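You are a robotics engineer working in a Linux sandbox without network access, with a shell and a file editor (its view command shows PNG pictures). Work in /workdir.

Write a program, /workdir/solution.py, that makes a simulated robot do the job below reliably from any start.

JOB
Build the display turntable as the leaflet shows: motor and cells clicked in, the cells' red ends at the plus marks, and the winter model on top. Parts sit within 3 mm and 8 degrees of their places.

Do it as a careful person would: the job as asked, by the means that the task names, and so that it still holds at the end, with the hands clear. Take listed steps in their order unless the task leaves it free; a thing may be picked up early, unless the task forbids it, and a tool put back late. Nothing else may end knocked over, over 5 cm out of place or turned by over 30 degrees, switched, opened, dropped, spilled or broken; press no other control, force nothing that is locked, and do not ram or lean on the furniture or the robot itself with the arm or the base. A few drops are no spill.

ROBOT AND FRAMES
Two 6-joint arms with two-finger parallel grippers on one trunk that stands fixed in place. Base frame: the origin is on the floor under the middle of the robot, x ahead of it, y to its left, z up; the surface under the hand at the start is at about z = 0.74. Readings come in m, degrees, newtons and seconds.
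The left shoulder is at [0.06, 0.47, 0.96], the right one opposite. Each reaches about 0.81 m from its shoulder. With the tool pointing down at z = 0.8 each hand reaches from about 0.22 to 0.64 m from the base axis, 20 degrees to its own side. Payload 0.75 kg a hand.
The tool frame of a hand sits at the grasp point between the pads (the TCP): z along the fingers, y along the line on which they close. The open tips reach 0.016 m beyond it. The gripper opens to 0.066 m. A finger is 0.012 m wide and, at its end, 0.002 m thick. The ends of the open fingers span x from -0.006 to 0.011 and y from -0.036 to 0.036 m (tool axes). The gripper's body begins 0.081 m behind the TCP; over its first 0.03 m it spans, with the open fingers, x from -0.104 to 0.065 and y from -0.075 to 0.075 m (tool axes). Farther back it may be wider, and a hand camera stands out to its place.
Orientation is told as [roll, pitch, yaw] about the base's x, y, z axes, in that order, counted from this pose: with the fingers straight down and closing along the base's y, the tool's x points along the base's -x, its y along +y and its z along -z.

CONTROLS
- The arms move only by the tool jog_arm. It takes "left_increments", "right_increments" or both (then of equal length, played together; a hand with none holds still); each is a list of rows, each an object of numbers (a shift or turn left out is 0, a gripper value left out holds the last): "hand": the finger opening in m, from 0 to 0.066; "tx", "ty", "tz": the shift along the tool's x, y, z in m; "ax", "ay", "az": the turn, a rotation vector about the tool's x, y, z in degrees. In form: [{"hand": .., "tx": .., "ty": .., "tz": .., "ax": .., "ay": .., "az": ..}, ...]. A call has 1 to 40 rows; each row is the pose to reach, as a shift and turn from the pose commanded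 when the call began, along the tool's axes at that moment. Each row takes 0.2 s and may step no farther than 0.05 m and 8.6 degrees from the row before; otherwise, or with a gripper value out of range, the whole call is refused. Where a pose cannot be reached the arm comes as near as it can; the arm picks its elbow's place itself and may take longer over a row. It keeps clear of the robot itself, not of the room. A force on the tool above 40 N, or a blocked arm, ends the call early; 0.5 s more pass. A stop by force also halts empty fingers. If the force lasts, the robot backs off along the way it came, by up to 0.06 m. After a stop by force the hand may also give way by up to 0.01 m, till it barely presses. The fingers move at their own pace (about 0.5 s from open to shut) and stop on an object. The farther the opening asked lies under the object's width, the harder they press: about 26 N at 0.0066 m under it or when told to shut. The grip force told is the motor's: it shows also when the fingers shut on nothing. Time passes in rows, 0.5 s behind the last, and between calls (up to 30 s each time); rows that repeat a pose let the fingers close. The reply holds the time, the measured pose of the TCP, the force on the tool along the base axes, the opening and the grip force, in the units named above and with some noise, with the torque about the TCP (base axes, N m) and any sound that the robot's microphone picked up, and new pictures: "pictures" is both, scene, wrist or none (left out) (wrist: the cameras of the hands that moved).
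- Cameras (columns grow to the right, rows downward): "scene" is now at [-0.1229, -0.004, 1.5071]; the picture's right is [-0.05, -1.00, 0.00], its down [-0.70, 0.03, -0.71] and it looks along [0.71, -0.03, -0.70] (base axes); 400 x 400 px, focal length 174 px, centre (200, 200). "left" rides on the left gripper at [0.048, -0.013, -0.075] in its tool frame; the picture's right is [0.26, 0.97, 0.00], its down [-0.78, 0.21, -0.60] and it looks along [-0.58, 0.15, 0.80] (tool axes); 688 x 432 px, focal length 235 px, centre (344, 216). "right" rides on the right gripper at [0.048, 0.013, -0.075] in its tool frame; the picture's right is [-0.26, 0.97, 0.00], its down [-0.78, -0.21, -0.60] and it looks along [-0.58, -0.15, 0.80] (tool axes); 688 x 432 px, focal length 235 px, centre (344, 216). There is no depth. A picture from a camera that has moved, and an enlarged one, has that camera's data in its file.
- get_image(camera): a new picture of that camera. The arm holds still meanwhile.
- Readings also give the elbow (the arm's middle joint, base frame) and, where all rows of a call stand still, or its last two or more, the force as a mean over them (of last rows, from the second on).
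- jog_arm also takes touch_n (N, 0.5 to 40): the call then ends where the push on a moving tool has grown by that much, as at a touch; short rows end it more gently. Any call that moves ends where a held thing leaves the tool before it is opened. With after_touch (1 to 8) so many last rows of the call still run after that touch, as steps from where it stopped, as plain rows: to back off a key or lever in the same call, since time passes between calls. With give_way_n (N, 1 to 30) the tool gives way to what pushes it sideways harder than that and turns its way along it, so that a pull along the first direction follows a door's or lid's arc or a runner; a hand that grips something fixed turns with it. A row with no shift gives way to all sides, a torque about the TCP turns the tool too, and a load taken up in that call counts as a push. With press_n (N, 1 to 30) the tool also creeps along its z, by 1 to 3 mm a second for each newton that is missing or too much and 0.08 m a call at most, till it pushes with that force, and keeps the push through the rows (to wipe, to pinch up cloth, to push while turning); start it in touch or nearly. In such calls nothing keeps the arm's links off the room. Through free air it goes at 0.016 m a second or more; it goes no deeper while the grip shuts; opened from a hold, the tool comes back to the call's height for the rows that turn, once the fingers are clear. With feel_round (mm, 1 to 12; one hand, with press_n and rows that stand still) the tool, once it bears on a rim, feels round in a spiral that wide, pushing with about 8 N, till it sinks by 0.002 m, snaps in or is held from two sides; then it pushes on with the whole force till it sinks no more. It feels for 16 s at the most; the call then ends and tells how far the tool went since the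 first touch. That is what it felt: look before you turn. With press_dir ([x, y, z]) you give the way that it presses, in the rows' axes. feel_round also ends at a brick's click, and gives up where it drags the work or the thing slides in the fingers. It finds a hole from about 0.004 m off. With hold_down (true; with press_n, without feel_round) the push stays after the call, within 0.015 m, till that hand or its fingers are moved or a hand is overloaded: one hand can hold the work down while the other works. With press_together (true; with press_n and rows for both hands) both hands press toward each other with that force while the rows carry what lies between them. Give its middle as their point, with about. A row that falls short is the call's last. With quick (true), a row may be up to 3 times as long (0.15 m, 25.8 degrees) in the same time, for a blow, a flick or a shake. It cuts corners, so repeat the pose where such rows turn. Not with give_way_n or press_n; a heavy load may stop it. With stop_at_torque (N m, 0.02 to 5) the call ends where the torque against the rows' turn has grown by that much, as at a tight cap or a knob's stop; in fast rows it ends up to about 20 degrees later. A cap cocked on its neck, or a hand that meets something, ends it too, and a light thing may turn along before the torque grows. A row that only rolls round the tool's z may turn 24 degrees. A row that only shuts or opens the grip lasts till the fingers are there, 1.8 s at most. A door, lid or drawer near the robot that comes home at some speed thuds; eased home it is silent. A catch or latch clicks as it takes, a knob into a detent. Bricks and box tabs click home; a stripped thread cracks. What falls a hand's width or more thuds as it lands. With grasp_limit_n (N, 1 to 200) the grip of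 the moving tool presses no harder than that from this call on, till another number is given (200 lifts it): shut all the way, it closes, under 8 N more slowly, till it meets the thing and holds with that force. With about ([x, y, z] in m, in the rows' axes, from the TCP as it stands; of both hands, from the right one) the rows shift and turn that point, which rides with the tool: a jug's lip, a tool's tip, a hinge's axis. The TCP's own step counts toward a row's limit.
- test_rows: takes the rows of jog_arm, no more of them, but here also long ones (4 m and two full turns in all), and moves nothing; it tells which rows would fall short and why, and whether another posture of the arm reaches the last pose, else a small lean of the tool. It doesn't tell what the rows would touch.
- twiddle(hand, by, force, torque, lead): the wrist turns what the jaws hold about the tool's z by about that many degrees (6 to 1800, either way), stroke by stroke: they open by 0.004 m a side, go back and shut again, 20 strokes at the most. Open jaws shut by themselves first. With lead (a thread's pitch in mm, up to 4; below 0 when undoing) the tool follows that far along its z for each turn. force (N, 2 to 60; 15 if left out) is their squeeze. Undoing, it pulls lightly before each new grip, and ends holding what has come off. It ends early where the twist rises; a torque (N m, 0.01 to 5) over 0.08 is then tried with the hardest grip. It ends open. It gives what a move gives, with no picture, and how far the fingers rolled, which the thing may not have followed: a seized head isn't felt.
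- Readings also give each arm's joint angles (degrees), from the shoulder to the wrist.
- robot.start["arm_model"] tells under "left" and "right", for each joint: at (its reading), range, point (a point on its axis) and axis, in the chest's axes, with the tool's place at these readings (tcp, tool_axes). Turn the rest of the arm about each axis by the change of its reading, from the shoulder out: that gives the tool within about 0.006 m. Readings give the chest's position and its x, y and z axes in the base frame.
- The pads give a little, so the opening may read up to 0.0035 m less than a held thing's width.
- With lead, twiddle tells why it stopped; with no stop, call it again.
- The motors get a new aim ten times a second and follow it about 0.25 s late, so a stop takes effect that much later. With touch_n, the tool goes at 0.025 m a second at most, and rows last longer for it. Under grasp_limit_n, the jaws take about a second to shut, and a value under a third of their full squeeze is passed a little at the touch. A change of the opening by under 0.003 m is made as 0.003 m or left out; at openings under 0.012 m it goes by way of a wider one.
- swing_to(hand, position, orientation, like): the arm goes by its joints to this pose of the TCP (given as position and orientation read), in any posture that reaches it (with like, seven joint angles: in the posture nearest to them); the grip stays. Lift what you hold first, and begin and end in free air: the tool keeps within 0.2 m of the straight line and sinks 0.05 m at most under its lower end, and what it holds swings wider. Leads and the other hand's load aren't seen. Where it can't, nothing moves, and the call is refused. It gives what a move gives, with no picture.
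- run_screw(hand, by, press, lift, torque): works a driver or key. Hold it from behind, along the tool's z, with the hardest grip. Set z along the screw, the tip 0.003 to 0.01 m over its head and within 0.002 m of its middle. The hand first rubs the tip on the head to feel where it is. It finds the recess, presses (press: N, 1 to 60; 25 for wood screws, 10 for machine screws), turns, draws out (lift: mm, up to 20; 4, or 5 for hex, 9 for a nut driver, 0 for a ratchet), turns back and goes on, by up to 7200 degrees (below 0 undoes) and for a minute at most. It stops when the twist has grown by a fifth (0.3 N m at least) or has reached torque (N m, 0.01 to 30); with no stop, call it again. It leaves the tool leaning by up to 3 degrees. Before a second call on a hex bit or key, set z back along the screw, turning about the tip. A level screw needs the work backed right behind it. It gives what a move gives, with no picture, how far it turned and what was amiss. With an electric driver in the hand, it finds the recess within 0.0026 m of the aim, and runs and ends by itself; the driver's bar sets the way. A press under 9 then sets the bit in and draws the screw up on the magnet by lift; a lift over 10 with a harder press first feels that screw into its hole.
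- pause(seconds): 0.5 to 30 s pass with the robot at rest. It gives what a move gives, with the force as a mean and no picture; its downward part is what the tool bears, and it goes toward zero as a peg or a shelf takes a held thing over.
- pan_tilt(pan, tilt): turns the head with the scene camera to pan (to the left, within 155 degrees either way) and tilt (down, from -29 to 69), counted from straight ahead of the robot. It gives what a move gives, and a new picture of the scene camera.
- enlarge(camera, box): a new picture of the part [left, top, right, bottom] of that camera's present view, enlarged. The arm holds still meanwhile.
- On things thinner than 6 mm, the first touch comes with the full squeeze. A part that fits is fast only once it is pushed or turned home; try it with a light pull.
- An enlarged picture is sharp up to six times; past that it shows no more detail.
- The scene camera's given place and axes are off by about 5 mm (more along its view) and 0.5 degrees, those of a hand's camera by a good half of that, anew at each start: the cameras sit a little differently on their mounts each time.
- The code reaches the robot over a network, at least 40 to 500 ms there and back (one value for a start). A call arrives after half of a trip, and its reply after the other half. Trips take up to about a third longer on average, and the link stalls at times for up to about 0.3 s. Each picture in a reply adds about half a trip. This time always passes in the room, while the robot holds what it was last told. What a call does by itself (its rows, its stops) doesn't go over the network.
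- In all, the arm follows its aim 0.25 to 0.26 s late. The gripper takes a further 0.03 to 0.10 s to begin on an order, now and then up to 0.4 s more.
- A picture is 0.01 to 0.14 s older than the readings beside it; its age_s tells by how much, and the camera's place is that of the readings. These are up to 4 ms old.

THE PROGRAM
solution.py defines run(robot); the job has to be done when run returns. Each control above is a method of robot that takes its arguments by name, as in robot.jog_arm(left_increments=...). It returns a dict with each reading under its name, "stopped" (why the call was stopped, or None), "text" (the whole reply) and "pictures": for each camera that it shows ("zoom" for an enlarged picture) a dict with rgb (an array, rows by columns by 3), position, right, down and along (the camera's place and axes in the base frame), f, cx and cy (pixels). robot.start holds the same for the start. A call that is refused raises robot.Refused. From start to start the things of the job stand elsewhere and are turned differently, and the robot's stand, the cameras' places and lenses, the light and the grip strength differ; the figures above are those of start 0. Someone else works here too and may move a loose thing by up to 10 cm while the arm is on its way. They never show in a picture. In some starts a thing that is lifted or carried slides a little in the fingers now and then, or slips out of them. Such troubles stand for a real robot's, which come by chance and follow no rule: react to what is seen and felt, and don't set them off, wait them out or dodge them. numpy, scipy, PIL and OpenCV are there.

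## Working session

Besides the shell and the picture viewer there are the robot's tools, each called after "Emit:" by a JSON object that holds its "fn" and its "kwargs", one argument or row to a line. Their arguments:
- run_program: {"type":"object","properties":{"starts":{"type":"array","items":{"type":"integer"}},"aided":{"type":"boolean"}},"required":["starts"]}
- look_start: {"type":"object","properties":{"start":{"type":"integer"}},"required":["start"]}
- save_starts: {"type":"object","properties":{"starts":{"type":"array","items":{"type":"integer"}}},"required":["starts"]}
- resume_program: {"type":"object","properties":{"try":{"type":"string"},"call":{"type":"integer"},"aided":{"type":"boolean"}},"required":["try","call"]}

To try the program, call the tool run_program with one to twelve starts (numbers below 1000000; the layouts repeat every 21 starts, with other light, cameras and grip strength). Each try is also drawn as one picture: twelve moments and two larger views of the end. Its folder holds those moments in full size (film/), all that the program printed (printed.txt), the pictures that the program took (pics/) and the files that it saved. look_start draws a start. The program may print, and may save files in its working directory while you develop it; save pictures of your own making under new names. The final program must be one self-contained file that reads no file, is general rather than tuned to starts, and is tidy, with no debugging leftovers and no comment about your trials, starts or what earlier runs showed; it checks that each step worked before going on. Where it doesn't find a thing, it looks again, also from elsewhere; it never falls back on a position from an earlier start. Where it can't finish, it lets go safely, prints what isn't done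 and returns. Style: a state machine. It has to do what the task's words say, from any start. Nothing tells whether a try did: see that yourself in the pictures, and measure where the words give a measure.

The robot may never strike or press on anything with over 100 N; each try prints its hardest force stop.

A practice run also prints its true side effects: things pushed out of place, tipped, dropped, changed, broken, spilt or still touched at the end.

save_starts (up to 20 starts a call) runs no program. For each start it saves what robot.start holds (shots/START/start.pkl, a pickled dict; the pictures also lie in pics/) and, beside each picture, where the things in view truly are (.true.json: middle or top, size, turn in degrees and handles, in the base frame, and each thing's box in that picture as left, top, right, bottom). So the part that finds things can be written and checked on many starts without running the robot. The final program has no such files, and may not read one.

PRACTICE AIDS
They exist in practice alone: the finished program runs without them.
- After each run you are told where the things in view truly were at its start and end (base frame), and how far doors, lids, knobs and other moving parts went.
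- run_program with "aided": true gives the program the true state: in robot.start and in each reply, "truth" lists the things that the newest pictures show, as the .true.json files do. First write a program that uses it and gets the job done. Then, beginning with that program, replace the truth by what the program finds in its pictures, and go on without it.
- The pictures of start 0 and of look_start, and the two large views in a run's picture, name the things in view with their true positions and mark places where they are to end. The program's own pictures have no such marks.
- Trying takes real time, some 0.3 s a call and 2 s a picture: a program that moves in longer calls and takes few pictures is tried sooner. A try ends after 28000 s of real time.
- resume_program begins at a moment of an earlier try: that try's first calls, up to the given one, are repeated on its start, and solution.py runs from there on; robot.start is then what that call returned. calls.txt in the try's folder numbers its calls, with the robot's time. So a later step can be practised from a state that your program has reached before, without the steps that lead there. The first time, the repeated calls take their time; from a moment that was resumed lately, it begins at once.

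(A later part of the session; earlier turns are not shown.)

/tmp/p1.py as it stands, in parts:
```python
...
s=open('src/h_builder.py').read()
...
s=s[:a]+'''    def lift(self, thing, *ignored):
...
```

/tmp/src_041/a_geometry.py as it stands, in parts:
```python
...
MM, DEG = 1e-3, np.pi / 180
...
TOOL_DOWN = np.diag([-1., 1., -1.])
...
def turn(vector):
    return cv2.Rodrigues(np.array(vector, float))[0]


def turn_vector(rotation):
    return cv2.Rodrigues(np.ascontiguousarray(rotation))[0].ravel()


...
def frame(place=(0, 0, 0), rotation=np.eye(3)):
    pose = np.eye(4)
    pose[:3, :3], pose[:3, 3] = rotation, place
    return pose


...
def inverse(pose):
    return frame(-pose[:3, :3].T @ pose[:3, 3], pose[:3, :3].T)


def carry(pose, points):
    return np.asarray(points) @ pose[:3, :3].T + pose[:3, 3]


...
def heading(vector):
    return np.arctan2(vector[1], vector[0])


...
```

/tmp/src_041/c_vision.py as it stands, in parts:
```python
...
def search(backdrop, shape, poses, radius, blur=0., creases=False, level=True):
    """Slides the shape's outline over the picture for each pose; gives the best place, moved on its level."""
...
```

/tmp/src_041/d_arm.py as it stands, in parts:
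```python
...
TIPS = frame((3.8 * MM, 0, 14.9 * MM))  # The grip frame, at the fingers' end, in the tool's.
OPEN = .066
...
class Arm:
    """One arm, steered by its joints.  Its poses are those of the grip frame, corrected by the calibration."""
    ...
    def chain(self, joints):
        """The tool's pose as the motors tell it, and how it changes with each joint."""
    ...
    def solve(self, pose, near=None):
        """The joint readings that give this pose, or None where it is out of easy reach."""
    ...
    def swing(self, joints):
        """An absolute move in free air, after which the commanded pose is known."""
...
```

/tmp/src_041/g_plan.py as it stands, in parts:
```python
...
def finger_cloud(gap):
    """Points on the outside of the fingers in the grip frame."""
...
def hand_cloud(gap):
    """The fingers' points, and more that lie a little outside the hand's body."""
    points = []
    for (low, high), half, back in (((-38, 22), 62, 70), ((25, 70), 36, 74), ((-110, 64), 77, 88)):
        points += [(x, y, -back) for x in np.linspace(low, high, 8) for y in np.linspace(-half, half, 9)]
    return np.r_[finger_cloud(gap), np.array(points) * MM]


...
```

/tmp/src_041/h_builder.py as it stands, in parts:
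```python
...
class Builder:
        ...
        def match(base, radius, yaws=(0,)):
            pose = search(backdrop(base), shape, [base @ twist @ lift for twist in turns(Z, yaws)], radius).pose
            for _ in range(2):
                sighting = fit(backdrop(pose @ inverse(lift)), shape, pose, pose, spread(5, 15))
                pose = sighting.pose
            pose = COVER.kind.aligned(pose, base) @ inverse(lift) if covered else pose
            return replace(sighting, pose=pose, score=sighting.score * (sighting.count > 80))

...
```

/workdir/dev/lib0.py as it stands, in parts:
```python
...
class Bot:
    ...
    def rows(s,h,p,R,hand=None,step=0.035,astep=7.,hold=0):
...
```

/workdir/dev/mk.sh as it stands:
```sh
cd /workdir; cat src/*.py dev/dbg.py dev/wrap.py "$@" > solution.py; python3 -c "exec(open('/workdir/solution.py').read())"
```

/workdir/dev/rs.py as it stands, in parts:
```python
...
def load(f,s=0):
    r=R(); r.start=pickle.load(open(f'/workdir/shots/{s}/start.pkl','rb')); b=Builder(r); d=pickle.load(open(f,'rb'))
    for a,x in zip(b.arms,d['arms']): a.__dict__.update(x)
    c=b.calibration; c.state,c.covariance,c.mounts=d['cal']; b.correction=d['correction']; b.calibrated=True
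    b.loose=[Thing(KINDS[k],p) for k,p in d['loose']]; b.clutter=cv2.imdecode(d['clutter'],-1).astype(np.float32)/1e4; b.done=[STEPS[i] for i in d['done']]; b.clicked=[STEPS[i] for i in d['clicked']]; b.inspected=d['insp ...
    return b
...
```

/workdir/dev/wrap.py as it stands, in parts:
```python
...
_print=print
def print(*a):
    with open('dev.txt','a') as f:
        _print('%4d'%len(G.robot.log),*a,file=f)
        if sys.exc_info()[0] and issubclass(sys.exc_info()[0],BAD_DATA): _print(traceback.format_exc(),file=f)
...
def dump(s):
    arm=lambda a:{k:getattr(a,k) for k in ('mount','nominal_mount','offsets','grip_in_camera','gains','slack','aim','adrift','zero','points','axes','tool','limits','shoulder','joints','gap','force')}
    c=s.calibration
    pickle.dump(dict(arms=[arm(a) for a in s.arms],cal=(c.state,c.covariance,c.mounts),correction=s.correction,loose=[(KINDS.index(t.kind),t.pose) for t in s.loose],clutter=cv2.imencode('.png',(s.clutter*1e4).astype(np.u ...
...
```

View /tmp/m.png

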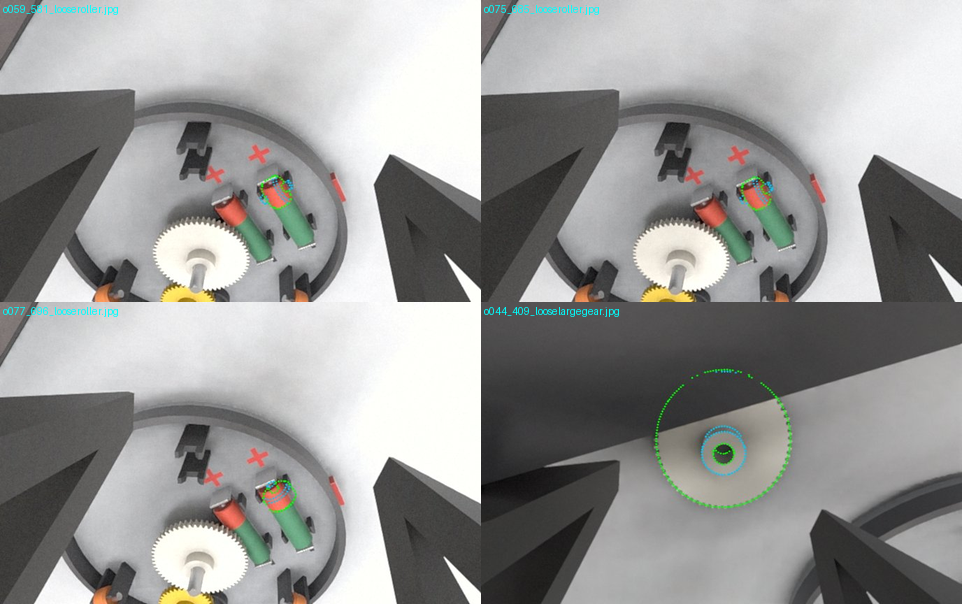

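```bash
cd /workdir; python3 - <<'E'
import glob,pickle,re,numpy as np,os
runs=[d for d in sorted(glob.glob('runs/0[234]*')) if os.path.exists(d+'/log.pkl') and os.path.exists(d+'/dev.txt') and int(d[5:8])>=26]
n=0
for d in runs:
    t=open(d+'/dev.txt').read().split('\n'); n+=1; last=''; ev=[]
    log=None
    for l in t:
        m=re.match(r' *(\d+) FETCH t=\S+ (.*?) (left|right) ',l)
        if m: last=m.group(2)
        if 'left the tool' in l:
            log=log or pickle.load(open(d+'/log.pkl','rb')); i=int(l.split()[0]); r=log[i-1][2]; side='left' if 'left arm' in l else 'right'
            ev.append('%s@%s z%.0f'%(last,l.split()[1][:-1],r[side+'_position'][2]*1e3-755))
    if ev: print(d[5:],ev,[l for l in t if 'END done' in l][0].split('END')[1][:9],'DROPS' if any('DROP' in l for l in t) else '')
print(n,'runs')
E
grep -l "left the tool" runs/03[67]*/printed.txt | wc -l; cat runs/03[67]*/printed.txt | cut -c1-60 | sort | uniq -c | sort -rn | head
```

```text
026_start301 ['motor@seat z37']  done 1 r DROPS
033_start404 ['platter@carry z79']  done 10  
035_start504 ['base@drag z48']  done 10  
041_start631 ['roller@grasp z21']  done 10  DROPS
041_start633 ['large gear@carry z82', 'roller@seat z46']  done 7 r DROPS
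64 runs
2
     14 choose: the roller cannot be taken where it lies
      2 fetch: the roller is not where it was seen
      1 set_down: the left arm did not arrive: stopped in row 1 (lef
      1 seat: the left arm did not arrive: stopped in row 1 (left ha
      1 grasp: the small gear is not where it was seen
      1 fetch: the platter is not where it was seen
      1 fetch: the motor is not where it was seen
      1 fetch: the cell is not where it was seen
      1 fetch: a place is out of the left arm's reach
      1 drag: the base is not where it was
```

```bash
cd /workdir; cat > /tmp/probe.py <<'E'
import re
def run(robot):
    out=[]
    for side,ys in (('left',(.1,.3)),('right',(-.15,))):
      arm=Arm(robot,side); arm.swing(arm.solve(frame((.34,.2*arm.sign,.9),TOOL_DOWN))); origin=inverse(arm.chain(arm.aim)[0])
      for y in ys:
       for gap in ((.066,.03) if y==.1 else (.066,)):
        for z in ((.745,.785,.83,.87) if y==.1 and gap>.05 else (.745,.8)):
         for lean in (0,15,30):
          for yaw in range(-150,151,30):
            R=turn(Y*lean*DEG)@turn(Z*(yaw-60*arm.sign)*DEG)@TOOL_DOWN; xs=np.arange(.29,.115,-.005); rows=[]
            for x in xs:
                step=origin@frame((x,y,z),R)@inverse(TIPS)
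                rows.append(dict(zip(('tx','ty','tz','ax','ay','az'),np.r_[step[:3,3],np.degrees(turn_vector(step[:3,:3]))].tolist()),hand=gap))
            try: t=robot.test_rows(**{side+'_increments':rows})['text']
            except robot.Refused as e: t='REFUSED %s'%e
            out.append((side,y,gap,z,lean,yaw,R,xs,t))
            if len(out)<3: _print(t)
      arm.swing(arm.solve(frame((.28,.5*arm.sign,1.03),TOOL_DOWN)))
    pickle.dump(out,open('probe.pkl','wb'))
E
sh dev/mk.sh /tmp/probe.py
```

```text
(no output)
```

Emit:
{"fn": "run_program", "kwargs": {
  "starts": [0],
  "aided": true
}}

```text
start 0: the program ran to its end; ended at 28 s after 334 calls; force stops 0; side effects: none; picture: runs/042_start0/film.png
truly, at the start (base frame, m): turntable base middle [0.557, 0.032, 0.768], turned -91.0 degrees; small gear middle [0.569, 0.177, 0.746], turned 102.0 degrees; large gear middle [0.676, 0.297, 0.746], turned -86.0 degrees; orange roller middle [0.42, 0.108, 0.749], turned 151.0 degrees; turntable platter middle [0.447, -0.248, 0.758], turned 16.0 degrees; mounted winter model middle [0.46, -0.432, 0.766], turned -118.0 degrees; small motor middle [0.377, 0.027, 0.752], turned -135.0 degrees; green cell middle [0.459, 0.186, 0.747], turned -166.0 degrees; green cell middle [0.36, 0.119, 0.747], turned 4.0 degrees; cell rest middle [0.496, 0.285, 0.745], turned -90.0 degrees; roller rest middle [0.606, 0.285, 0.744], turned -90.0 degrees
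truly, at the end (base frame, m): turntable base middle [0.557, 0.032, 0.768], turned -91.0 degrees; small gear middle [0.569, 0.177, 0.746], turned 102.0 degrees; large gear middle [0.676, 0.297, 0.746], turned -86.0 degrees; orange roller middle [0.42, 0.108, 0.749], turned 151.0 degrees; turntable platter middle [0.447, -0.248, 0.758], turned 16.0 degrees; mounted winter model middle [0.46, -0.432, 0.766], turned -118.0 degrees; small motor middle [0.377, 0.027, 0.752], turned -135.0 degrees; green cell middle [0.459, 0.186, 0.747], turned -166.0 degrees; green cell middle [0.36, 0.119, 0.747], turned 4.0 degrees; model fuel can middle [0.291, 0.62, 0.751], turned -75.0 degrees; model tool chest middle [0.221, 0.69, 0.748], turned -80.0 degrees; turret shell middle [0.306, 0.708, 0.752], turned -84.0 degrees; model aerial middle [0.466, 0.63, 0.776], turned -90.0 degrees; cell rest middle [0.496, 0.285, 0.745], turned -90.0 degrees; model gun middle [0.388, 0.787, 0.746], turned -87.0 degrees
left hand would fall short: row 1, 2, 3, 4, 5, 6, 7, 8, 9, 10, 11, 12, 13, 14, 15, 16, 17, 18, 19, 20, 21, 22, 23, 24, 25, 26, 27, 28, 29, 30, 31, 32, 33, 34, 35 (row 1: joint 6 at its end (1 is at the shoulder); short by 0.038 m and 30.0 degrees; no clear posture reaches the last pose from here)
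left hand would fall short: row 18, 19, 20, 21, 22, 23, 24, 25, 26, 27, 28, 29, 30, 31, 32, 33, 34, 35 (row 18: the arm would meet the robot's body; short by 0.004 m and 0.0 degrees; no clear posture reaches the last pose from here)
```

```bash
cd /workdir; cat > /tmp/an.py <<'E'
exec(open('/workdir/dev/rs.py').read())
import re,collections
out=pickle.load(open('/workdir/runs/042_start0/probe.pkl','rb')); T=collections.defaultdict(list); data=[]
for side,y,gap,z,lean,yaw,R,xs,t in out:
    m=re.search(r'\(row (\d+): (.*?);',t)
    if not m: v='  ok' if 'REFUSED' not in t else ' REF'
    elif 'body' in m.group(2) and int(m.group(1))>1: v='%4d'%round(xs[int(m.group(1))-2]*1e3); data.append((side,gap,frame((xs[int(m.group(1))-2],y,z),R)))
    else: v='  j'+(m.group(2)[6] if 'joint' in m.group(2) else '?')
    T[side,y,gap,z,lean].append(v)
if __name__=='__main__':
  for k,v in T.items(): print('%-5s y%.2f g%.3f z%.3f l%2d'%k,''.join(v))
E
python3 /tmp/an.py
```

```text
left  y0.10 g0.066 z0.745 l 0   j6 210 235 255 255 250 230 235 230 250 255
left  y0.10 g0.066 z0.745 l15   j6 190 215 225 220 220 210 185 210 220 220
left  y0.10 g0.066 z0.745 l30   j6 180 195 205 210 205 195 175 195 205 205
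left  y0.10 g0.066 z0.785 l 0   j6 200 225 240 235 235 220 195 220 235 235
left  y0.10 g0.066 z0.785 l15   j6 190 210 220 220 215 205 185 205 215 220
left  y0.10 g0.066 z0.785 l30   j6 185 200 210 210 210 200 185 200 210 210
left  y0.10 g0.066 z0.830 l 0   j6 185 200 215 215 215 200 185 200 210 215
left  y0.10 g0.066 z0.830 l15   j6 185 200 205 145 200 200 185 200 200 145
left  y0.10 g0.066 z0.830 l30   j6 185 190 155 150 155 190 185 190 155 150
left  y0.10 g0.066 z0.870 l 0   j6  ok  ok  ok  ok  ok  ok  ok  ok  ok  ok
left  y0.10 g0.066 z0.870 l15   j6  ok  ok  ok  ok  ok  ok  ok  ok  ok  ok
left  y0.10 g0.066 z0.870 l30   j6  ok  ok  ok  ok  ok  ok  ok  ok  ok  ok
left  y0.10 g0.030 z0.745 l 0   j6 210 235 255 255 250 230 235 230 250 255
left  y0.10 g0.030 z0.745 l15   j6 190 215 225 220 220 210 185 210 220 220
left  y0.10 g0.030 z0.745 l30   j6 180 195 205 210 205 195 175 195 205 205
left  y0.10 g0.030 z0.800 l 0   j6 195 220 230 230 225 215 190 210 225 230
left  y0.10 g0.030 z0.800 l15   j6 185 205 215 215 215 200 185 200 215 215
left  y0.10 g0.030 z0.800 l30   j6 185 200 210 210 210 200 185 200 210 210
left  y0.30 g0.066 z0.745 l 0   j6 210 235 255 255 250 230 235 230 250 255
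left  y0.30 g0.066 z0.745 l15  215 190 215 225 220 220 210 185 210 220 220
left  y0.30 g0.066 z0.745 l30  195 180 195 205 210 205 195 175 195 205 205
left  y0.30 g0.066 z0.800 l 0   j6 195 220 230 230 225 215 190 210 225 230
left  y0.30 g0.066 z0.800 l15   j6 185 205 215 215 215 200 185 200 215 215
left  y0.30 g0.066 z0.800 l30  200 185 200 210 210 210 200 185 200 210 210
right y-0.15 g0.066 z0.745 l 0  255 250 230 235 230 250 255 255 235  j6  j6
right y-0.15 g0.066 z0.745 l15  220 220 210 185 210 220 220 225 215  j6  j6
right y-0.15 g0.066 z0.745 l30  205 205 195 175 195 205 210 205 195  j6  j6
right y-0.15 g0.066 z0.800 l 0  230 225 210 190 215 225 230 230 220  j6  j6
right y-0.15 g0.066 z0.800 l15  215 215 200 185 200 215 215 215 205  j6  j6
right y-0.15 g0.066 z0.800 l30  210 210 200 185 200 210 210 210 200  j6  j6
```

```bash
cd /workdir; cat > /tmp/an2.py <<'E'
__name__='x'; exec(open('/tmp/an.py').read())
for name,cloud in (('hand',hand_cloud(OPEN)),('fingers',finger_cloud(OPEN))):
  P=[carry(p,cloud) for _,_,p in data if p[0,3]>.16]
  for z0 in np.arange(.825,.87,.005):
    need=np.array([pts[pts[:,2]<z0,0].min() if (pts[:,2]<z0).any() else np.nan for pts in P])
    print(name,'%.3f'%z0,np.nanpercentile(need,[0,5,50,95,100]).round(4)*1e3,np.isnan(need).sum())
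E
python3 /tmp/an2.py; grep -n "class Drawing" -A62 src/c_vision.py; grep -n "def prism" -A14 src/b_shapes.py;  grep -n "def oblong" -A5 src/b_shapes.py; grep -n "def heights" -A16 src/*.py
```

```text
hand 0.825 [151.4 170.7 180.7 189.  230.2] 14
hand 0.830 [151.4 165.  180.1 187.2 230.2] 10
hand 0.835 [100.  136.1 178.  183.6 230.2] 0
hand 0.840 [100.  136.1 177.  182.  188.7] 0
hand 0.845 [100.  136.1 176.8 182.  188.7] 0
hand 0.850 [100.  136.1 175.2 182.  182.4] 0
hand 0.855 [100.  133.3 174.9 182.  182.4] 0
hand 0.860 [100.  127.2 173.5 181.3 182. ] 0
hand 0.865 [100.  108.6 170.4 181.3 182. ] 0
hand 0.870 [100.  108.6 168.5 181.3 182. ] 0
fingers 0.825 [170.7 176.1 181.3 198.5 230.2] 14
fingers 0.830 [170.7 176.1 180.7 196.9 230.2] 10
fingers 0.835 [170.7 176.1 180.2 190.7 230.2] 0
fingers 0.840 [168.7 173.3 179.5 186.3 219. ] 0
fingers 0.845 [167.4 173.3 179.3 186.3 219. ] 0
fingers 0.850 [166.6 170.7 178.2 186.3 219. ] 0
fingers 0.855 [165.5 170.6 178.  186.3 219. ] 0
fingers 0.860 [163.9 170.6 177.1 186.3 219. ] 0
fingers 0.865 [163.7 166.3 177.  186.3 219. ] 0
fingers 0.870 [160.  164.3 177.  186.3 219. ] 0
77:class Drawing:
78-    """What a view should show: for each pixel the inverse depth, the paint and whose surface it is."""
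79-
80-    def __init__(self, view, bodies):
81-        self.view, size = view, view.size[::-1]
82-        self.nearness, self.paint, self.owner = (np.zeros(size, kind) for kind in (np.float32, np.int8, np.int8))
83-        for shape, pose in view.screens:
84-            self.draw(shape, pose, 0)
85-        for shape, pose in bodies:
86-            self.draw(shape, inverse(view.pose) @ pose, 0)
87-
88-    def including(self, shape, pose):
89-        other = copy.copy(self)
90-        other.nearness, other.paint, other.owner = self.nearness.copy(), self.paint.copy(), self.owner.copy()
91-        other.draw(shape, inverse(self.view.pose) @ pose, 1)
92-        return other
93-
94-    def draw(self, shape, pose, owner):
95-        view = self.view
96-        corners, normals = carry(pose, shape.corners), shape.normals @ pose[:3, :3].T
97-        offsets = (normals * carry(pose, shape.anchors)).sum(1)
98-        pixels = np.clip(view.pixels(corners), -2e4, 2e4)
99-        xs, ys = (((np.arange(n) - c) / view.f).astype(np.float32) for n, c in zip(view.size, view.centre))
100-        for index in np.flatnonzero(offsets < -1e-5):
101-            face = shape.faces[index]
102-            outline, depths = pixels[face], corners[face, 2]
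103-            x0, y0 = np.maximum(outline.min(0), 0).astype(int)
104-            x1, y1 = np.minimum(outline.max(0) + 2, view.size).astype(int)
105-            if x1 <= x0 or y1 <= y0 or depths.max() < .004:
106-                continue
107-            mask = np.zeros((y1 - y0, x1 - x0), np.uint8)
108-            cv2.fillPoly(mask, [np.round((outline - (x0, y0)) * 16).astype(np.int32)], 1, shift=4)
109-            a, b, c = normals[index] / offsets[index]
110-            nearness = np.clip(a * xs[x0:x1] + b * ys[y0:y1, None] + c, 1 / depths.max(), 1 / max(depths.min(), .004))
111-            window = np.s_[y0:y1, x0:x1]
112-            mask = (mask > 0) & (nearness > self.nearness[window])
113-            self.nearness[window][mask] = nearness[mask]
114-            self.paint[window][mask], self.owner[window][mask] = shape.paints[index], owner
115-
116-
117-def heights(bodies, level, corner, size):
118-    """The top of the bodies over the level, on the grid of an overhead view; also that view."""
119-    view = overhead(np.r_[corner + np.array(size) * (MM / 2, -MM / 2), level + 200], level, corner, size)
120-    return np.maximum(200 - 1 / np.maximum(Drawing(view, bodies).nearness, 1 / 200), 0), view
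121-
122-
123-def contrast_table():
124-    """For each pair of paints: the colour direction of the step between them, and whether its sign is known."""
125-    level = COLOURS.mean(1)
126-    hue = COLOURS - level[:, None]
127-    step, vivid = hue[None] - hue[:, None], norm(hue) > 25
128-    coloured = (vivid[None] | vivid[:, None]) & (norm(step) > 20)
129-    ratio = np.log((level[None] + 1) / (level[:, None] + 1))
130-    ratio[PAINT['steel']] *= .6
131-    ratio[:, PAINT['steel']] *= .6
132-    shaded = ~coloured & (np.abs(ratio) > .6)
133-    tinted = ~coloured & ~shaded & (norm(step) > 10)
134-    direction = np.ones(step.shape) / 3 ** .5
135-    direction[shaded] *= np.sign(ratio[shaded])[:, None]
136-    direction[coloured], direction[tinted] = unit(step[coloured]), 3 * unit(step[tinted])
137-    return direction, coloured | shaded | tinted
138-
139-
42:    def prism(self, outline, low, high, paint, pose=np.eye(4)):
43-        n = len(outline)
44-        faces = [range(n - 1, -1, -1), range(n, 2 * n)] + [(i, (i + 1) % n, n + (i + 1) % n, n + i) for i in range(n)]
45-        return self.add([(x, y, z) for z in (low, high) for x, y in outline], faces, paint, pose)
46-
47-    def hull(self, corners, paint, pose=np.eye(4)):
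48-        corners = np.array(corners, float)
49-        hull = ConvexHull(corners)
50-        faces = [face if np.cross(*np.diff(corners[face], axis=0)) @ plane[:3] > 0 else face[::-1]
51-                 for face, plane in zip(hull.simplices, hull.equations)]
52-        return self.add(corners, faces, paint, pose)
53-
54-    def done(self):
55-        self.corners, self.paints = np.array(self.corners), np.array(self.paints)
56-        loops = [(face, np.roll(face, -1)) for face in self.faces]
64:def oblong(x, y):
65-    return [(-x, -y), (x, -y), (x, y), (-x, y)]
66-
67-
68-def spot(x, y, z=0., degrees=0.):
69-    return flat(x * MM, y * MM, z * MM, degrees * DEG)
src/c_vision.py:117:def heights(bodies, level, corner, size):
src/c_vision.py-118-    """The top of the bodies over the level, on the grid of an overhead view; also that view."""
src/c_vision.py-119-    view = overhead(np.r_[corner + np.array(size) * (MM / 2, -MM / 2), level + 200], level, corner, size)
src/c_vision.py-120-    return np.maximum(200 - 1 / np.maximum(Drawing(view, bodies).nearness, 1 / 200), 0), view
src/c_vision.py-121-
src/c_vision.py-122-
src/c_vision.py-123-def contrast_table():
src/c_vision.py-124-    """For each pair of paints: the colour direction of the step between them, and whether its sign is known."""
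src/c_vision.py-125-    level = COLOURS.mean(1)
src/c_vision.py-126-    hue = COLOURS - level[:, None]
src/c_vision.py-127-    step, vivid = hue[None] - hue[:, None], norm(hue) > 25
src/c_vision.py-128-    coloured = (vivid[None] | vivid[:, None]) & (norm(step) > 20)
src/c_vision.py-129-    ratio = np.log((level[None] + 1) / (level[:, None] + 1))
src/c_vision.py-130-    ratio[PAINT['steel']] *= .6
src/c_vision.py-131-    ratio[:, PAINT['steel']] *= .6
src/c_vision.py-132-    shaded = ~coloured & (np.abs(ratio) > .6)
src/c_vision.py-133-    tinted = ~coloured & ~shaded & (norm(step) > 10)
```

```bash
cd /workdir; cat > /tmp/an2.py <<'E'
__name__='x'; exec(open('/tmp/an.py').read())
cloud=finger_cloud(OPEN)
for z0 in (.84,.845):
  rows=[]
  for _,g,p in data:
    pts=carry(p,cloud)
    if p[0,3]>.16: rows.append((round(pts[pts[:,2]<z0,0].min()*1e3),round(p[2,3],3),round(np.degrees(np.arccos(-p[2,2]))),round(np.degrees(heading(p[:3,1])))))
  print(z0,sorted(set(rows))[-14:])
# the deck's edge in pictures
pts=[]
for f in sorted(glob.glob('/workdir/runs/041_start640/v*looselarge*'))[1:]:
    png,ff,c,pose,_,_,_=pickle.load(open(f,'rb')); im=cv2.imdecode(png,-1).mean(2); print(f[-28:],pose[:3,3].round(3),ff)
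png,ff,c,pose,_,_,_=pickle.load(open('/workdir/runs/041_start640/v044_409_looselargegear.pkl','rb'))
for px in ((300,187),(660,88)):
    d=pose[:3,:3]@np.r_[(np.array(px)-c)/ff,1]; print([ (z,round((pose[:3,3]+d*(z-pose[2,3])/d[2])[0],4)) for z in (.82,.83,.84)])
for z in (.82,.83,.84): print(z,-.1229+(.2165+.1229)*(1.5071-z)/(1.5071-.74))
E
python3 /tmp/an2.py; sed -n 140,275p src/c_vision.py
```

```text
0.84 [(183, np.float64(0.745), 0, 30), (183, np.float64(0.745), 0, 150), (183, np.float64(0.745), 15, -149), (183, np.float64(0.745), 15, -31), (183, np.float64(0.785), 0, -60), (183, np.float64(0.785), 15, -31), (183, np.float64(0.8), 0, -150), (183, np.float64(0.8), 0, -30), (186, np.float64(0.745), 0, 0), (186, np.float64(0.745), 0, 180), (189, np.float64(0.785), 0, -30), (191, np.float64(0.745), 0, -150), (191, np.float64(0.745), 0, -30), (219, np.float64(0.745), 0, 90)]
0.845 [(182, np.float64(0.8), 30, 146), (183, np.float64(0.745), 0, 30), (183, np.float64(0.745), 0, 150), (183, np.float64(0.745), 15, -149), (183, np.float64(0.745), 15, -31), (183, np.float64(0.785), 0, -60), (183, np.float64(0.8), 0, -150), (183, np.float64(0.8), 0, -30), (186, np.float64(0.745), 0, 0), (186, np.float64(0.745), 0, 180), (189, np.float64(0.785), 0, -30), (191, np.float64(0.745), 0, -150), (191, np.float64(0.745), 0, -30), (219, np.float64(0.745), 0, 90)]
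/v044_409_looselargegear.pkl [ 0.16 -0.06  0.88] 442.6
/v055_479_looselargegear.pkl [ 0.16 -0.07  0.88] 438.0
/v056_481_looselargegear.pkl [ 0.16 -0.07  0.85] 487.8
/v067_548_looselargegear.pkl [ 0.16 -0.08  0.88] 439.7
/v068_550_looselargegear.pkl [ 0.16 -0.08  0.85] 484.0
[(0.82, np.float64(0.1793)), (0.83, np.float64(0.1768)), (0.84, np.float64(0.1744))]
[(0.82, np.float64(0.1799)), (0.83, np.float64(0.1773)), (0.84, np.float64(0.1748))]
0.82 0.18110435406074826
0.83 0.1766798983183418
0.84 0.17225544257593534
STEP_COLOUR, STEP_SIGNED = contrast_table()


class Outline:
    """Points on the visible edges of a shape, with the way across each edge and its expected colour step."""

    def __init__(self, backdrop, shape, pose, creases=False, spacing=3.):
        view, drawing = backdrop.view, backdrop.including(shape, pose)
        pose = inverse(view.pose) @ pose
        corners = carry(pose, shape.corners)
        facing = ((shape.normals @ pose[:3, :3].T) * carry(pose, shape.anchors)).sum(1) < 0
        start, end, one, two = shape.edges.T
        border = (facing[one] != facing[two]) | facing[one] & (shape.paints[one] != shape.paints[two])
        if creases:
            border |= facing[one] & ((shape.normals[one] * shape.normals[two]).sum(1) < .8)
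        start, end, one, two = shape.edges[border & (corners[start, 2] > .01) & (corners[end, 2] > .01)].T
        runs = view.pixels(corners[end]) - view.pixels(corners[start])
        totals = np.r_[0, np.cumsum(np.minimum(norm(runs), 2000))]
        marks = np.arange(spacing / 2, totals[-1], spacing)
        edge = np.searchsorted(totals, marks) - 1
        share = ((marks - totals[edge]) / np.diff(totals)[edge])[:, None]
        points = shape.corners[start[edge]] * (1 - share) + shape.corners[end[edge]] * share
        pixels, depth = view.pixels(carry(pose, points)), carry(pose, points)[:, 2]
        across = unit(runs[edge]) @ [[0, 1], [-1, 0]]

        def beside(layer, distance):
            where = np.clip(np.round(pixels + distance * across).astype(int), 0, view.size - 1)
            return layer[where[:, 1], where[:, 0]]

        own = shape.paints[np.where(facing[one], one, two)[edge]]
        before, after = beside(drawing.paint, -1.6), beside(drawing.paint, 1.6)
        nearness = np.array([beside(drawing.nearness, -1.6), beside(drawing.nearness, 1.6)])
        slack = .5 * MM + 2.5 * depth / view.f
        keep = view.inside(pixels, 4)
        keep &= (nearness.min(0) * (depth - slack) < 1) & (nearness.max(0) * (depth - 3 * slack) < 1)
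        keep &= (before == own) & (beside(drawing.owner, -1.6) > 0) | (after == own) & (beside(drawing.owner, 1.6) > 0)
        keep &= (before == beside(drawing.paint, -2.8)) & (after == beside(drawing.paint, 2.8))
        for distance in (-5, -1.6, 1.6, 5):
            keep &= beside(drawing.paint, distance) != PAINT['hidden']
        if not creases:
            keep &= STEP_SIGNED[before, after]
        self.view, self.points, self.pixels, self.across = view, points[keep], pixels[keep], across[keep]
        self.colour, self.signed = STEP_COLOUR[before, after][keep], STEP_SIGNED[before, after][keep]

    def measure(self, image, reach):
        """Finds each edge in the picture within reach pixels; sets self.found and self.weight."""
        steps = np.arange(-reach - 1.5, reach + 1.51, .5)
        line = self.pixels[:, None] + steps[:, None] * self.across[:, None]
        along = (self.across @ [[0, 1], [-1, 0]])[:, None]
        profile = (sum(sample(image, line + k * along) for k in (-1, 0, 1)) / 3 * self.colour[:, None]).sum(2)
        slope = profile[:, 2:] - profile[:, :-2]
        slope = np.where(self.signed[:, None], slope, np.abs(slope))
        left, middle, right, steps = slope[:, :-2], slope[:, 1:-1], slope[:, 2:], steps[2:-2]
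        peaks = np.where((middle >= left) & (middle >= right), middle, 0)
        best = np.arange(len(peaks)), np.argmax(peaks * np.exp(-.5 * (steps / reach) ** 2), 1)
        bend = np.minimum(left[best] - 2 * middle[best] + right[best], -1e-6)
        offset = steps[best[1]] + np.clip(.25 * (left[best] - right[best]) / bend, -.3, .3)
        self.found = self.pixels + offset[:, None] * self.across
        self.weight = np.clip((peaks[best] - 2) / 8, 0, 1) * np.where(self.signed, 1, .4)

    def misfit(self, pose):
        """The distances to the found edges in pixels, and their derivatives by a nudge of the pose."""
        view, world = self.view, carry(pose, self.points)
        seen = carry(inverse(view.pose), world)
        slope = np.c_[self.across, -(self.across * seen[:, :2]).sum(1) / seen[:, 2]] * view.f / seen[:, 2:]
        slope = slope @ view.pose[:3, :3].T
        distances = ((view.pixels(seen) - self.found) * self.across).sum(1)
        return distances, np.c_[np.cross(world - pose[:3, 3], slope), slope]


@dataclass
class Sighting:
    """A fitted pose, how well it fits, and on how many points with a known step of colour it rests."""
    pose: np.ndarray
    score: float
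    count: int = 0
    covariance: np.ndarray = None


def best_of(sightings):
    return max(sightings, key=lambda sighting: sighting.score)


def fit(backdrop, shape, pose, prior, deviation, blur=0., reaches=(8, 5, 3, 2.5), creases=False):
    """Moves the pose till the shape's edges lie on the picture's; the score is the share that then do."""
    view = backdrop.view
    scale = view.scale(pose[:3, 3])
    sigma, stiffness = blur * scale, np.diag(1 / deviation ** 2)
    for reach in reaches:
        outline = Outline(backdrop, shape, pose, creases and reach < 6)
        if len(outline.points) < 12:
            if creases and reach >= 6:
                continue
            return Sighting(pose, 0.)
        reach = round(max(reach, reach ** 2 * .04 * MM * scale) + sigma)
        outline.measure(view.blurred(sigma), reach)
        for _ in range(4):
            miss, slope = outline.misfit(pose)
            weight = outline.weight / (1 + (4 * miss / reach) ** 2) / max(1., sigma)
            covariance = np.linalg.inv(slope.T @ (slope * weight[:, None]) + stiffness)
            pose = nudged(pose, -covariance @ (slope.T @ (weight * miss) + stiffness @ difference(pose, prior)))
    good = (np.abs(outline.misfit(pose)[0]) < 1.2 + .5 * sigma) & (outline.weight > .15)
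    worth = np.where(outline.signed, 1, .3)
    return Sighting(pose, good @ worth / worth.sum(), outline.signed.sum(), covariance)


def search(backdrop, shape, poses, radius, blur=0., creases=False, level=True):
    """Slides the shape's outline over the picture for each pose; gives the best place, moved on its level."""
    view = backdrop.view
    scale = view.scale(poses[0][:3, 3])
    stride = max(1, round(radius * scale / 16))
    image = view.blurred(max(blur * scale, stride, 1))
    slopes = np.concatenate([cv2.Sobel(image, cv2.CV_32F, *order) / 8 for order in ((1, 0), (0, 1))], 2)
    steps = np.arange(-round(radius * scale / stride), round(radius * scale / stride) + 1) * stride
    best = Sighting(poses[0], 0.)
    for pose in poses:
        outline = Outline(backdrop, shape, pose, creases)
        if len(outline.points) < 10:
            continue
        some = np.s_[::len(outline.points) // 250 + 1]
        pixels, across, colour = np.round(outline.pixels[some]).astype(int), outline.across[some], outline.colour[some]
        columns = np.clip(pixels[:, 0, None, None] + steps, 0, view.size[0] - 1)
        rows = np.clip(pixels[:, 1, None, None] + steps[:, None], 0, view.size[1] - 1)
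        local = slopes[rows, columns]
        dx, dy = (np.einsum('nijc,nc->nij', part, colour) for part in (local[..., :3], local[..., 3:]))
        cosine = (dx * across[:, 0, None, None] + dy * across[:, 1, None, None]) / (np.hypot(dx, dy) + 3)
        scores = (cosine * np.where(outline.signed[some, None, None], np.abs(cosine), cosine / 2)).mean(0)
        row, column = np.unravel_index(scores.argmax(), scores.shape)
        if scores[row, column] > best.score:
            shift = np.array([steps[column], steps[row]])
            place = view.on_level(view.project(pose[:3, 3]) + shift, pose[2, 3]) if level else \
                pose[:3, 3] + view.pose[:3, :2] @ shift / scale
            best = Sighting(frame(place, pose[:3, :3]), scores[row, column])
    return best
```

```bash
cd /workdir; sed -n 1,20p src/f_survey.py; sed -n 56,182p src/f_survey.py; grep -v "^ *[0-9]* \{4,\}\(base\|sink\|held\|press\)" runs/041_start638/dev.txt | awk '$1>380 && $1<570' | cut -c1-150
```

```text
# ---------------------------------------------------------------- the table

CORNER, EXTENT = np.array([.17, .60]), (690, 1240)  # The near left corner of the map, and its size in millimetres.
UNKNOWN = .03  # The height that is assumed for an unknown thing.


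def disc(radius):
    return cv2.getStructuringElement(cv2.MORPH_ELLIPSE, (2 * int(radius) + 1,) * 2)


def averaged(image, radius, inner=0):
    """The mean over a disc or a ring round each pixel."""
    ring = disc(radius) > (np.pad(disc(inner), radius - inner) if inner else 0)
    return cv2.filter2D(image, -1, ring / ring.sum())


def table_points(table):
    columns, rows = np.meshgrid(*map(np.arange, EXTENT))
    image[~shown] = np.median(image[shown], 0)
    above.image = evened(image)
    return above


def evened(image):
    """The picture with the table's own slow shading and tint taken out."""
    u, v = np.meshgrid(*(np.linspace(-1, 1, n) for n in image.shape[1::-1]))
    terms = np.dstack([u ** i * v ** j for i in range(3) for j in range(4)])
    some, logs = terms[::8, ::8], np.log(cv2.blur(image, (5, 5))[::8, ::8] + 1)
    ground = np.median(logs, (0, 1))
    for tolerance in (.4, .25, .15, .12):
        miss = logs - ground
        plain = (np.abs(miss.mean(2)) < tolerance) & (np.ptp(miss, axis=2) < tolerance / 4)
        factors = np.linalg.solve(some[plain].T @ some[plain] + np.eye(12), some[plain].T @ (logs[plain] - 5))
        ground = 5 + some @ factors
    return (image * PAINTS['table'] / np.exp(5 + terms @ factors)).astype(np.float32)


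class Survey:
    """Finds the things on the table, and the clutter between them, in a view from above.

    The doubted things are earlier finds that the hands did not confirm."""

    def __init__(self, view, table, doubted):
        self.view, self.table, self.doubted = view, table, doubted
        self.known, self.base, self.leaflet = [], None, 0.
        smooth = cv2.GaussianBlur(view.image, (0, 0), 1) + 4
        self.level = smooth.mean(2) / PAINTS['table'][0]
        self.tint = smooth / smooth.mean(2, keepdims=True) - 1
        self.grain = np.abs(cv2.GaussianBlur(np.log(self.level), (0, 0), 3) - np.log(self.level))
        self.warm = warm(smooth) * 1.
        self.open = np.ones(self.level.shape, bool)

    def take_stock(self, done):
        """The platter, and all parts but those of the steps done."""
        things = self.find(PLATTER, 1)
        self.base = None if COVER in done else next(iter(self.find(BASE, 1)), None)
        self.leaflet = self.find_leaflet()
        self.open &= self.leaflet == 0
        if self.base:
            self.open |= self.silhouette(self.base)
            self.explain([Thing(step.kind, self.base.pose @ step.seat) for step in done], 3)
        for kind in (MODEL, LARGE_GEAR, CELL, ROLLER, SMALL_GEAR, MOTOR):
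            things += self.find(kind, kind.count - sum(step.kind is kind for step in done))
        if self.base:
            self.open &= ~self.silhouette(self.base)
        return things

    def explain(self, things, margin=1):
        """Takes what these things cover out of the search."""
        for thing in things:
            self.known.append(thing.body)
            self.open &= ~self.silhouette(thing, margin)

    def silhouette(self, thing, margin=1):
        return cv2.dilate((Drawing(self.view, [thing.body]).nearness > 0).astype(np.uint8), disc(margin)) > 0

    def ground(self, place):
        """The height of what a thing at this place lies on."""
        in_base = self.base and norm(place[:2] - self.base.pose[:2, 3]) < BASE.radius - .008
        return self.table + FLOOR * bool(in_base)

    def cue(self, kind):
        """How much the surroundings of each pixel look like this kind; also the height at which they do."""
        if kind is BASE:
            dark = (self.open & (self.level < .45)) * 1.
            return averaged(dark, 98, 80) - averaged(dark, 116, 103), .012
        if kind is MODEL:
            alike = np.clip(self.grain / .06, 0, 1) * (norm(self.tint) < .15) * (self.level > .4)
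        else:
            tint = COLOURS[PAINT[kind.cue]] / COLOURS[PAINT[kind.cue]].mean() - 1
            along = self.tint @ tint / (tint @ tint)
            aside = norm(self.tint - along[..., None] * tint) / norm(tint)
            pure = np.clip(2 - 4 * aside / np.maximum(along, .1), 0, 1)
            alike = np.clip(3 * along - 1.2, 0, 1) * pure * (along < 2.5)
        patches = {MODEL: (35, .03), PLATTER: (80, .021), MOTOR: (5, .021), CELL: (9, .009)}
        radius, height = patches.get(kind, (.8 * kind.radius / MM, .009))
        strength = averaged(alike * self.open, radius)
        if kind is MOTOR:  # A fallen one may hide its pinion, and the wooden rests have the pinion's colour.
            grainy = np.clip(self.grain / .06, 0, 1) * self.open
            lone = averaged(grainy, 14) - 5 * averaged(grainy, 34, 24)
            strength = np.maximum(strength, lone / 2) * (1 - averaged(self.warm, 20)) ** 3
        return strength, height

    def find(self, kind, count):
        """Tries the likeliest spots for so many things of a kind, and keeps those whose shape fits best."""
        if not count:
            return []
        strength, height = self.cue(kind)
        radius = {MODEL: .048, BASE: .025, PLATTER: .025, CELL: .022, MOTOR: .02}.get(kind, .014)
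        found, kept = [], []
        for _ in range(count + 5):
            _, best, _, pixel = cv2.minMaxLoc(strength)
            if best < .12 or sum(thing.score > .8 for thing in kept) >= count:
                break
            cv2.circle(strength, pixel, int(min(kind.radius / MM + 5, 22 + .6 * kind.radius / MM)), 0, -1)
            ground = self.ground(self.view.on_level(np.array(pixel), self.table + FLOOR + height))
            place = self.view.on_level(np.array(pixel), ground + height) - Z * height
            backdrop = Drawing(self.view.around(place + Z * height, kind.radius + radius + .035), self.known)
            sighting = kind.recognise(backdrop, place, radius)
            doubts = sum(other.kind is kind and apart(other.pose, sighting.pose) < .015 for other in self.doubted)
            found.append(Thing(kind, sighting.pose, sighting.score - .1 * doubts))
            kept = []
            for thing in sorted(found, key=lambda thing: -thing.score):
                distinct = all(norm(thing.middle - other.middle) > .012 for other in kept)
                if thing.score > .5 and distinct and len(kept) < count:
                    kept.append(thing)
        self.explain(kept)
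        return kept

    def foreground(self):
        """What is neither table nor one of the things."""
        odd = (norm(self.tint) > .045) | (self.grain > .07) | (self.level < .4)
        unexplained = cv2.erode(self.open.astype(np.uint8), disc(4))
        odd = cv2.morphologyEx(odd.astype(np.uint8) & unexplained, cv2.MORPH_CLOSE, disc(2))
        return cv2.morphologyEx(ndimage.binary_fill_holes(odd).astype(np.uint8), cv2.MORPH_OPEN, disc(4))

    def find_leaflet(self):
        """Heights of what stands at the far side, taken as a card that leans back from its foot."""
        _, labels, stats, _ = cv2.connectedComponentsWithStats(self.foreground())
        wide = [label for label in np.unique(labels[:, -20:]) if label and
                stats[label, cv2.CC_STAT_AREA] > 5000 and stats[label, cv2.CC_STAT_LEFT] > EXTENT[0] / 2]
        behind = np.maximum.accumulate(cv2.dilate(np.isin(labels, wide).astype(np.uint8), disc(4)), axis=1)
        return np.minimum(np.cumsum(behind, axis=1) * 2 * MM, .3)

    def clutter(self):
 390 CHECK t=560/597
 393     sits roller True 0.86 mm[0.09 0.51 0.07] deg[0.1 -0.0 0.1]
 393 FETCH t=561/604 roller left spot [0.29 0.18 0.74] cost 11.3 pitch 40 [293.3 174.5 750.6 | -67.9 21.7 130.5]
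 396     loose roller 0.00 0.00 0.00 0.02 0.02 0.02 0.00 0.00 0.00 0.03 0.02 0.02 mm[0.00 0.00 0.00] deg[0.0 0.0 0.0] z 8.5 tilt 55
 396 fetch: the roller is not where it was seen
 396 RECOVER t=567/611
 400 SURVEY t=573/614
 409     platter 1.00 model 0.87 roller 0.93 roller 0.59
 409 FETCH t=577/646 roller left spot [0.58 0.39 0.74] cost 14.3 pitch -32 [727.6 316.1 751.2 | 0.0 0.0 -148.8]
 411     loose roller 0.42 0.83 0.83 mm[-4.34 -5.62 -8.02] deg[-0.0 0.0 -0.2] z 1.0 tilt 0
 413     loose roller 0.25 0.77 0.78 0.77 0.75 0.77 mm[0.37 -0.13 0.46] deg[0.0 -0.0 -0.3] z 1.5 tilt 0
 425 SET_DOWN t=614/670
 441 FETCH t=634/691 roller left seat cost 2.1 pitch 0 [580.0 390.0 751.2 | 0.0 0.0 -60.0]
 443     loose roller 0.58 0.86 0.86 mm[-0.39 -2.49 -6.41] deg[0.0 0.0 0.2] z 2.6 tilt 0
 445     loose roller 0.41 0.85 0.83 0.86 0.85 0.84 mm[-0.00 -0.52 0.24] deg[0.0 0.0 -0.1] z 2.9 tilt 0
 459 CARRY t=659/710
 468 SEAT t=670/725 roller 0 [0. 0. 0.] [51. 49. 61.  3. 67. 66.]
 481 CHECK t=684/740
 484     sits roller True 0.83 mm[0.46 0.19 0.16] deg[-0.0 0.0 -0.7]
 484 EXAMINE t=686/760
 486     loose roller 0.41 0.46 0.49 0.44 0.47 0.43 0.45 0.37 0.41 0.27 0.28 0.36 mm[17.13 9.52 29.79] deg[0.0 0.0 -52.5] z 46.8 tilt 0
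 486 FETCH t=697/774 roller left seat cost 1.9 pitch 0 [308.8 96.4 789.0 | -0.0 -0.0 -111.6]
 488     loose roller 0.38 0.42 0.36 0.27 0.26 0.28 0.36 0.38 0.60 0.21 0.00 0.65 mm[16.77 -14.45 -29.59] deg[-4.0 1.4 5.3] z 17.2 tilt 4
 488 FETCH t=703/789 roller left spot [0.33 0.18 0.74] cost 11.1 pitch 0 [325.5 82.0 759.4 | -3.9 -2.9 -106.2]
 490     loose roller 0.53 0.42 0.60 0.43 0.43 0.65 0.45 0.00 0.66 0.32 0.00 0.00 mm[-1.10 -0.71 -1.01] deg[-4.3 1.3 -1.7] z 16.2 tilt 9
 495     loose roller 0.55 0.43 0.53 0.50 0.66 0.69 0.41 0.31 0.39 0.23 0.11 0.12 mm[-2.98 -0.63 -3.37] deg[0.0 -0.0 -3.2] z 12.8 tilt 9
 497     loose roller 0.45 0.42 0.76 0.66 0.55 0.75 mm[2.22 0.84 2.89] deg[4.9 -1.9 -1.0] z 15.7 tilt 3
 499     loose roller 0.33 0.31 0.28 0.46 0.31 0.32 0.47 0.71 0.72 0.27 0.00 0.00 mm[-0.82 0.09 -1.87] deg[3.2 -1.3 -0.5] z 13.9 tilt 0
 506 grasp: the fingers do not get down round the roller
 506 RECOVER t=741/832
 510 SURVEY t=745/841
 520     platter 1.00 model 0.87 roller 0.51
 520 FETCH t=756/877 roller left spot [0.28 0.17 0.74] cost 26.4 pitch 0 [292.4 66.2 759.4 | 73.8 14.4 -141.7]
 522     loose roller 0.42 0.38 0.48 0.23 0.00 0.00 0.38 0.64 0.74 0.29 0.20 0.44 mm[33.49 13.78 -0.16] deg[-46.0 34.6 56.8] z 17.0 tilt 0
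 522 EXAMINE t=772/908
 524     loose roller 0.51 0.56 0.55 0.49 0.64 0.52 0.31 0.26 0.27 0.50 0.58 0.58 mm[-1.80 2.93 3.39] deg[-0.0 0.0 -4.4] z 20.4 tilt 0
 524 FETCH t=786/926 roller left spot [0.32 0.18 0.74] cost 8.9 pitch 0 [324.1 82.9 762.6 | -0.0 -0.0 -100.5]
 526     loose roller 0.16 0.20 0.23 0.29 0.42 0.45 0.14 0.15 0.24 0.24 0.26 0.36 mm[0.00 0.00 0.00] deg[0.0 0.0 0.0] z 20.4 tilt 0
 526 fetch: the roller is not where it was seen
 526 RECOVER t=795/943
 530 SURVEY t=805/948
 539     platter 1.00 model 0.87 roller 0.56
 539 EXAMINE t=809/974
 541     loose roller 0.41 0.45 0.58 0.38 0.52 0.55 0.42 0.47 0.50 0.36 0.40 0.29 mm[31.38 -5.58 1.19] deg[-6.9 -1.3 -38.1] z 18.2 tilt 7
 541 FETCH t=827/995 roller left spot [0.32 0.18 0.74] cost 12.7 pitch 8 [324.6 81.3 760.4 | -6.0 -5.1 -98.6]
 543     loose roller 0.38 0.47 0.47 0.27 0.61 0.41 0.43 0.00 0.62 0.27 0.00 0.00 mm[0.94 0.13 -0.11] deg[-0.0 0.0 -8.2] z 18.1 tilt 7
 547     loose roller 0.30 0.33 0.43 0.23 0.30 0.44 0.24 0.34 0.30 0.31 0.28 0.24 mm[0.00 0.00 0.00] deg[0.0 0.0 0.0] z 18.1 tilt 7
 547 grasp: the roller is not where it was seen
 547 RECOVER t=851/1029
 551 SURVEY t=861/1034
 560     platter 1.00 model 0.87 roller 0.55
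 560 EXAMINE t=864/1077
 562     loose roller 0.44 0.55 0.58 0.46 0.55 0.57 0.45 0.47 0.50 0.25 0.27 0.23 mm[31.02 -4.66 2.82] deg[-0.0 -0.0 -33.8] z 19.8 tilt 0
 562 FETCH t=885/1099 roller left spot [0.32 0.18 0.74] cost 10.7 pitch -8 [324.3 82.5 762.0 | -0.0 -0.0 -95.8]
 564     loose roller 0.44 0.53 0.49 0.38 0.51 0.54 0.43 0.49 0.45 0.32 0.00 0.00 mm[-1.75 -0.31 5.02] deg[0.0 -0.0 -10.9] z 24.8 tilt 0
 566     loose roller 0.03 0.05 0.08 0.14 0.13 0.15 0.21 0.00 0.14 0.20 0.25 0.31 mm[0.00 0.00 0.00] deg[0.0 0.0 0.0] z 24.8 tilt 0
 566 grasp: the roller is not where it was seen
 566 RECOVER t=899/1127
```

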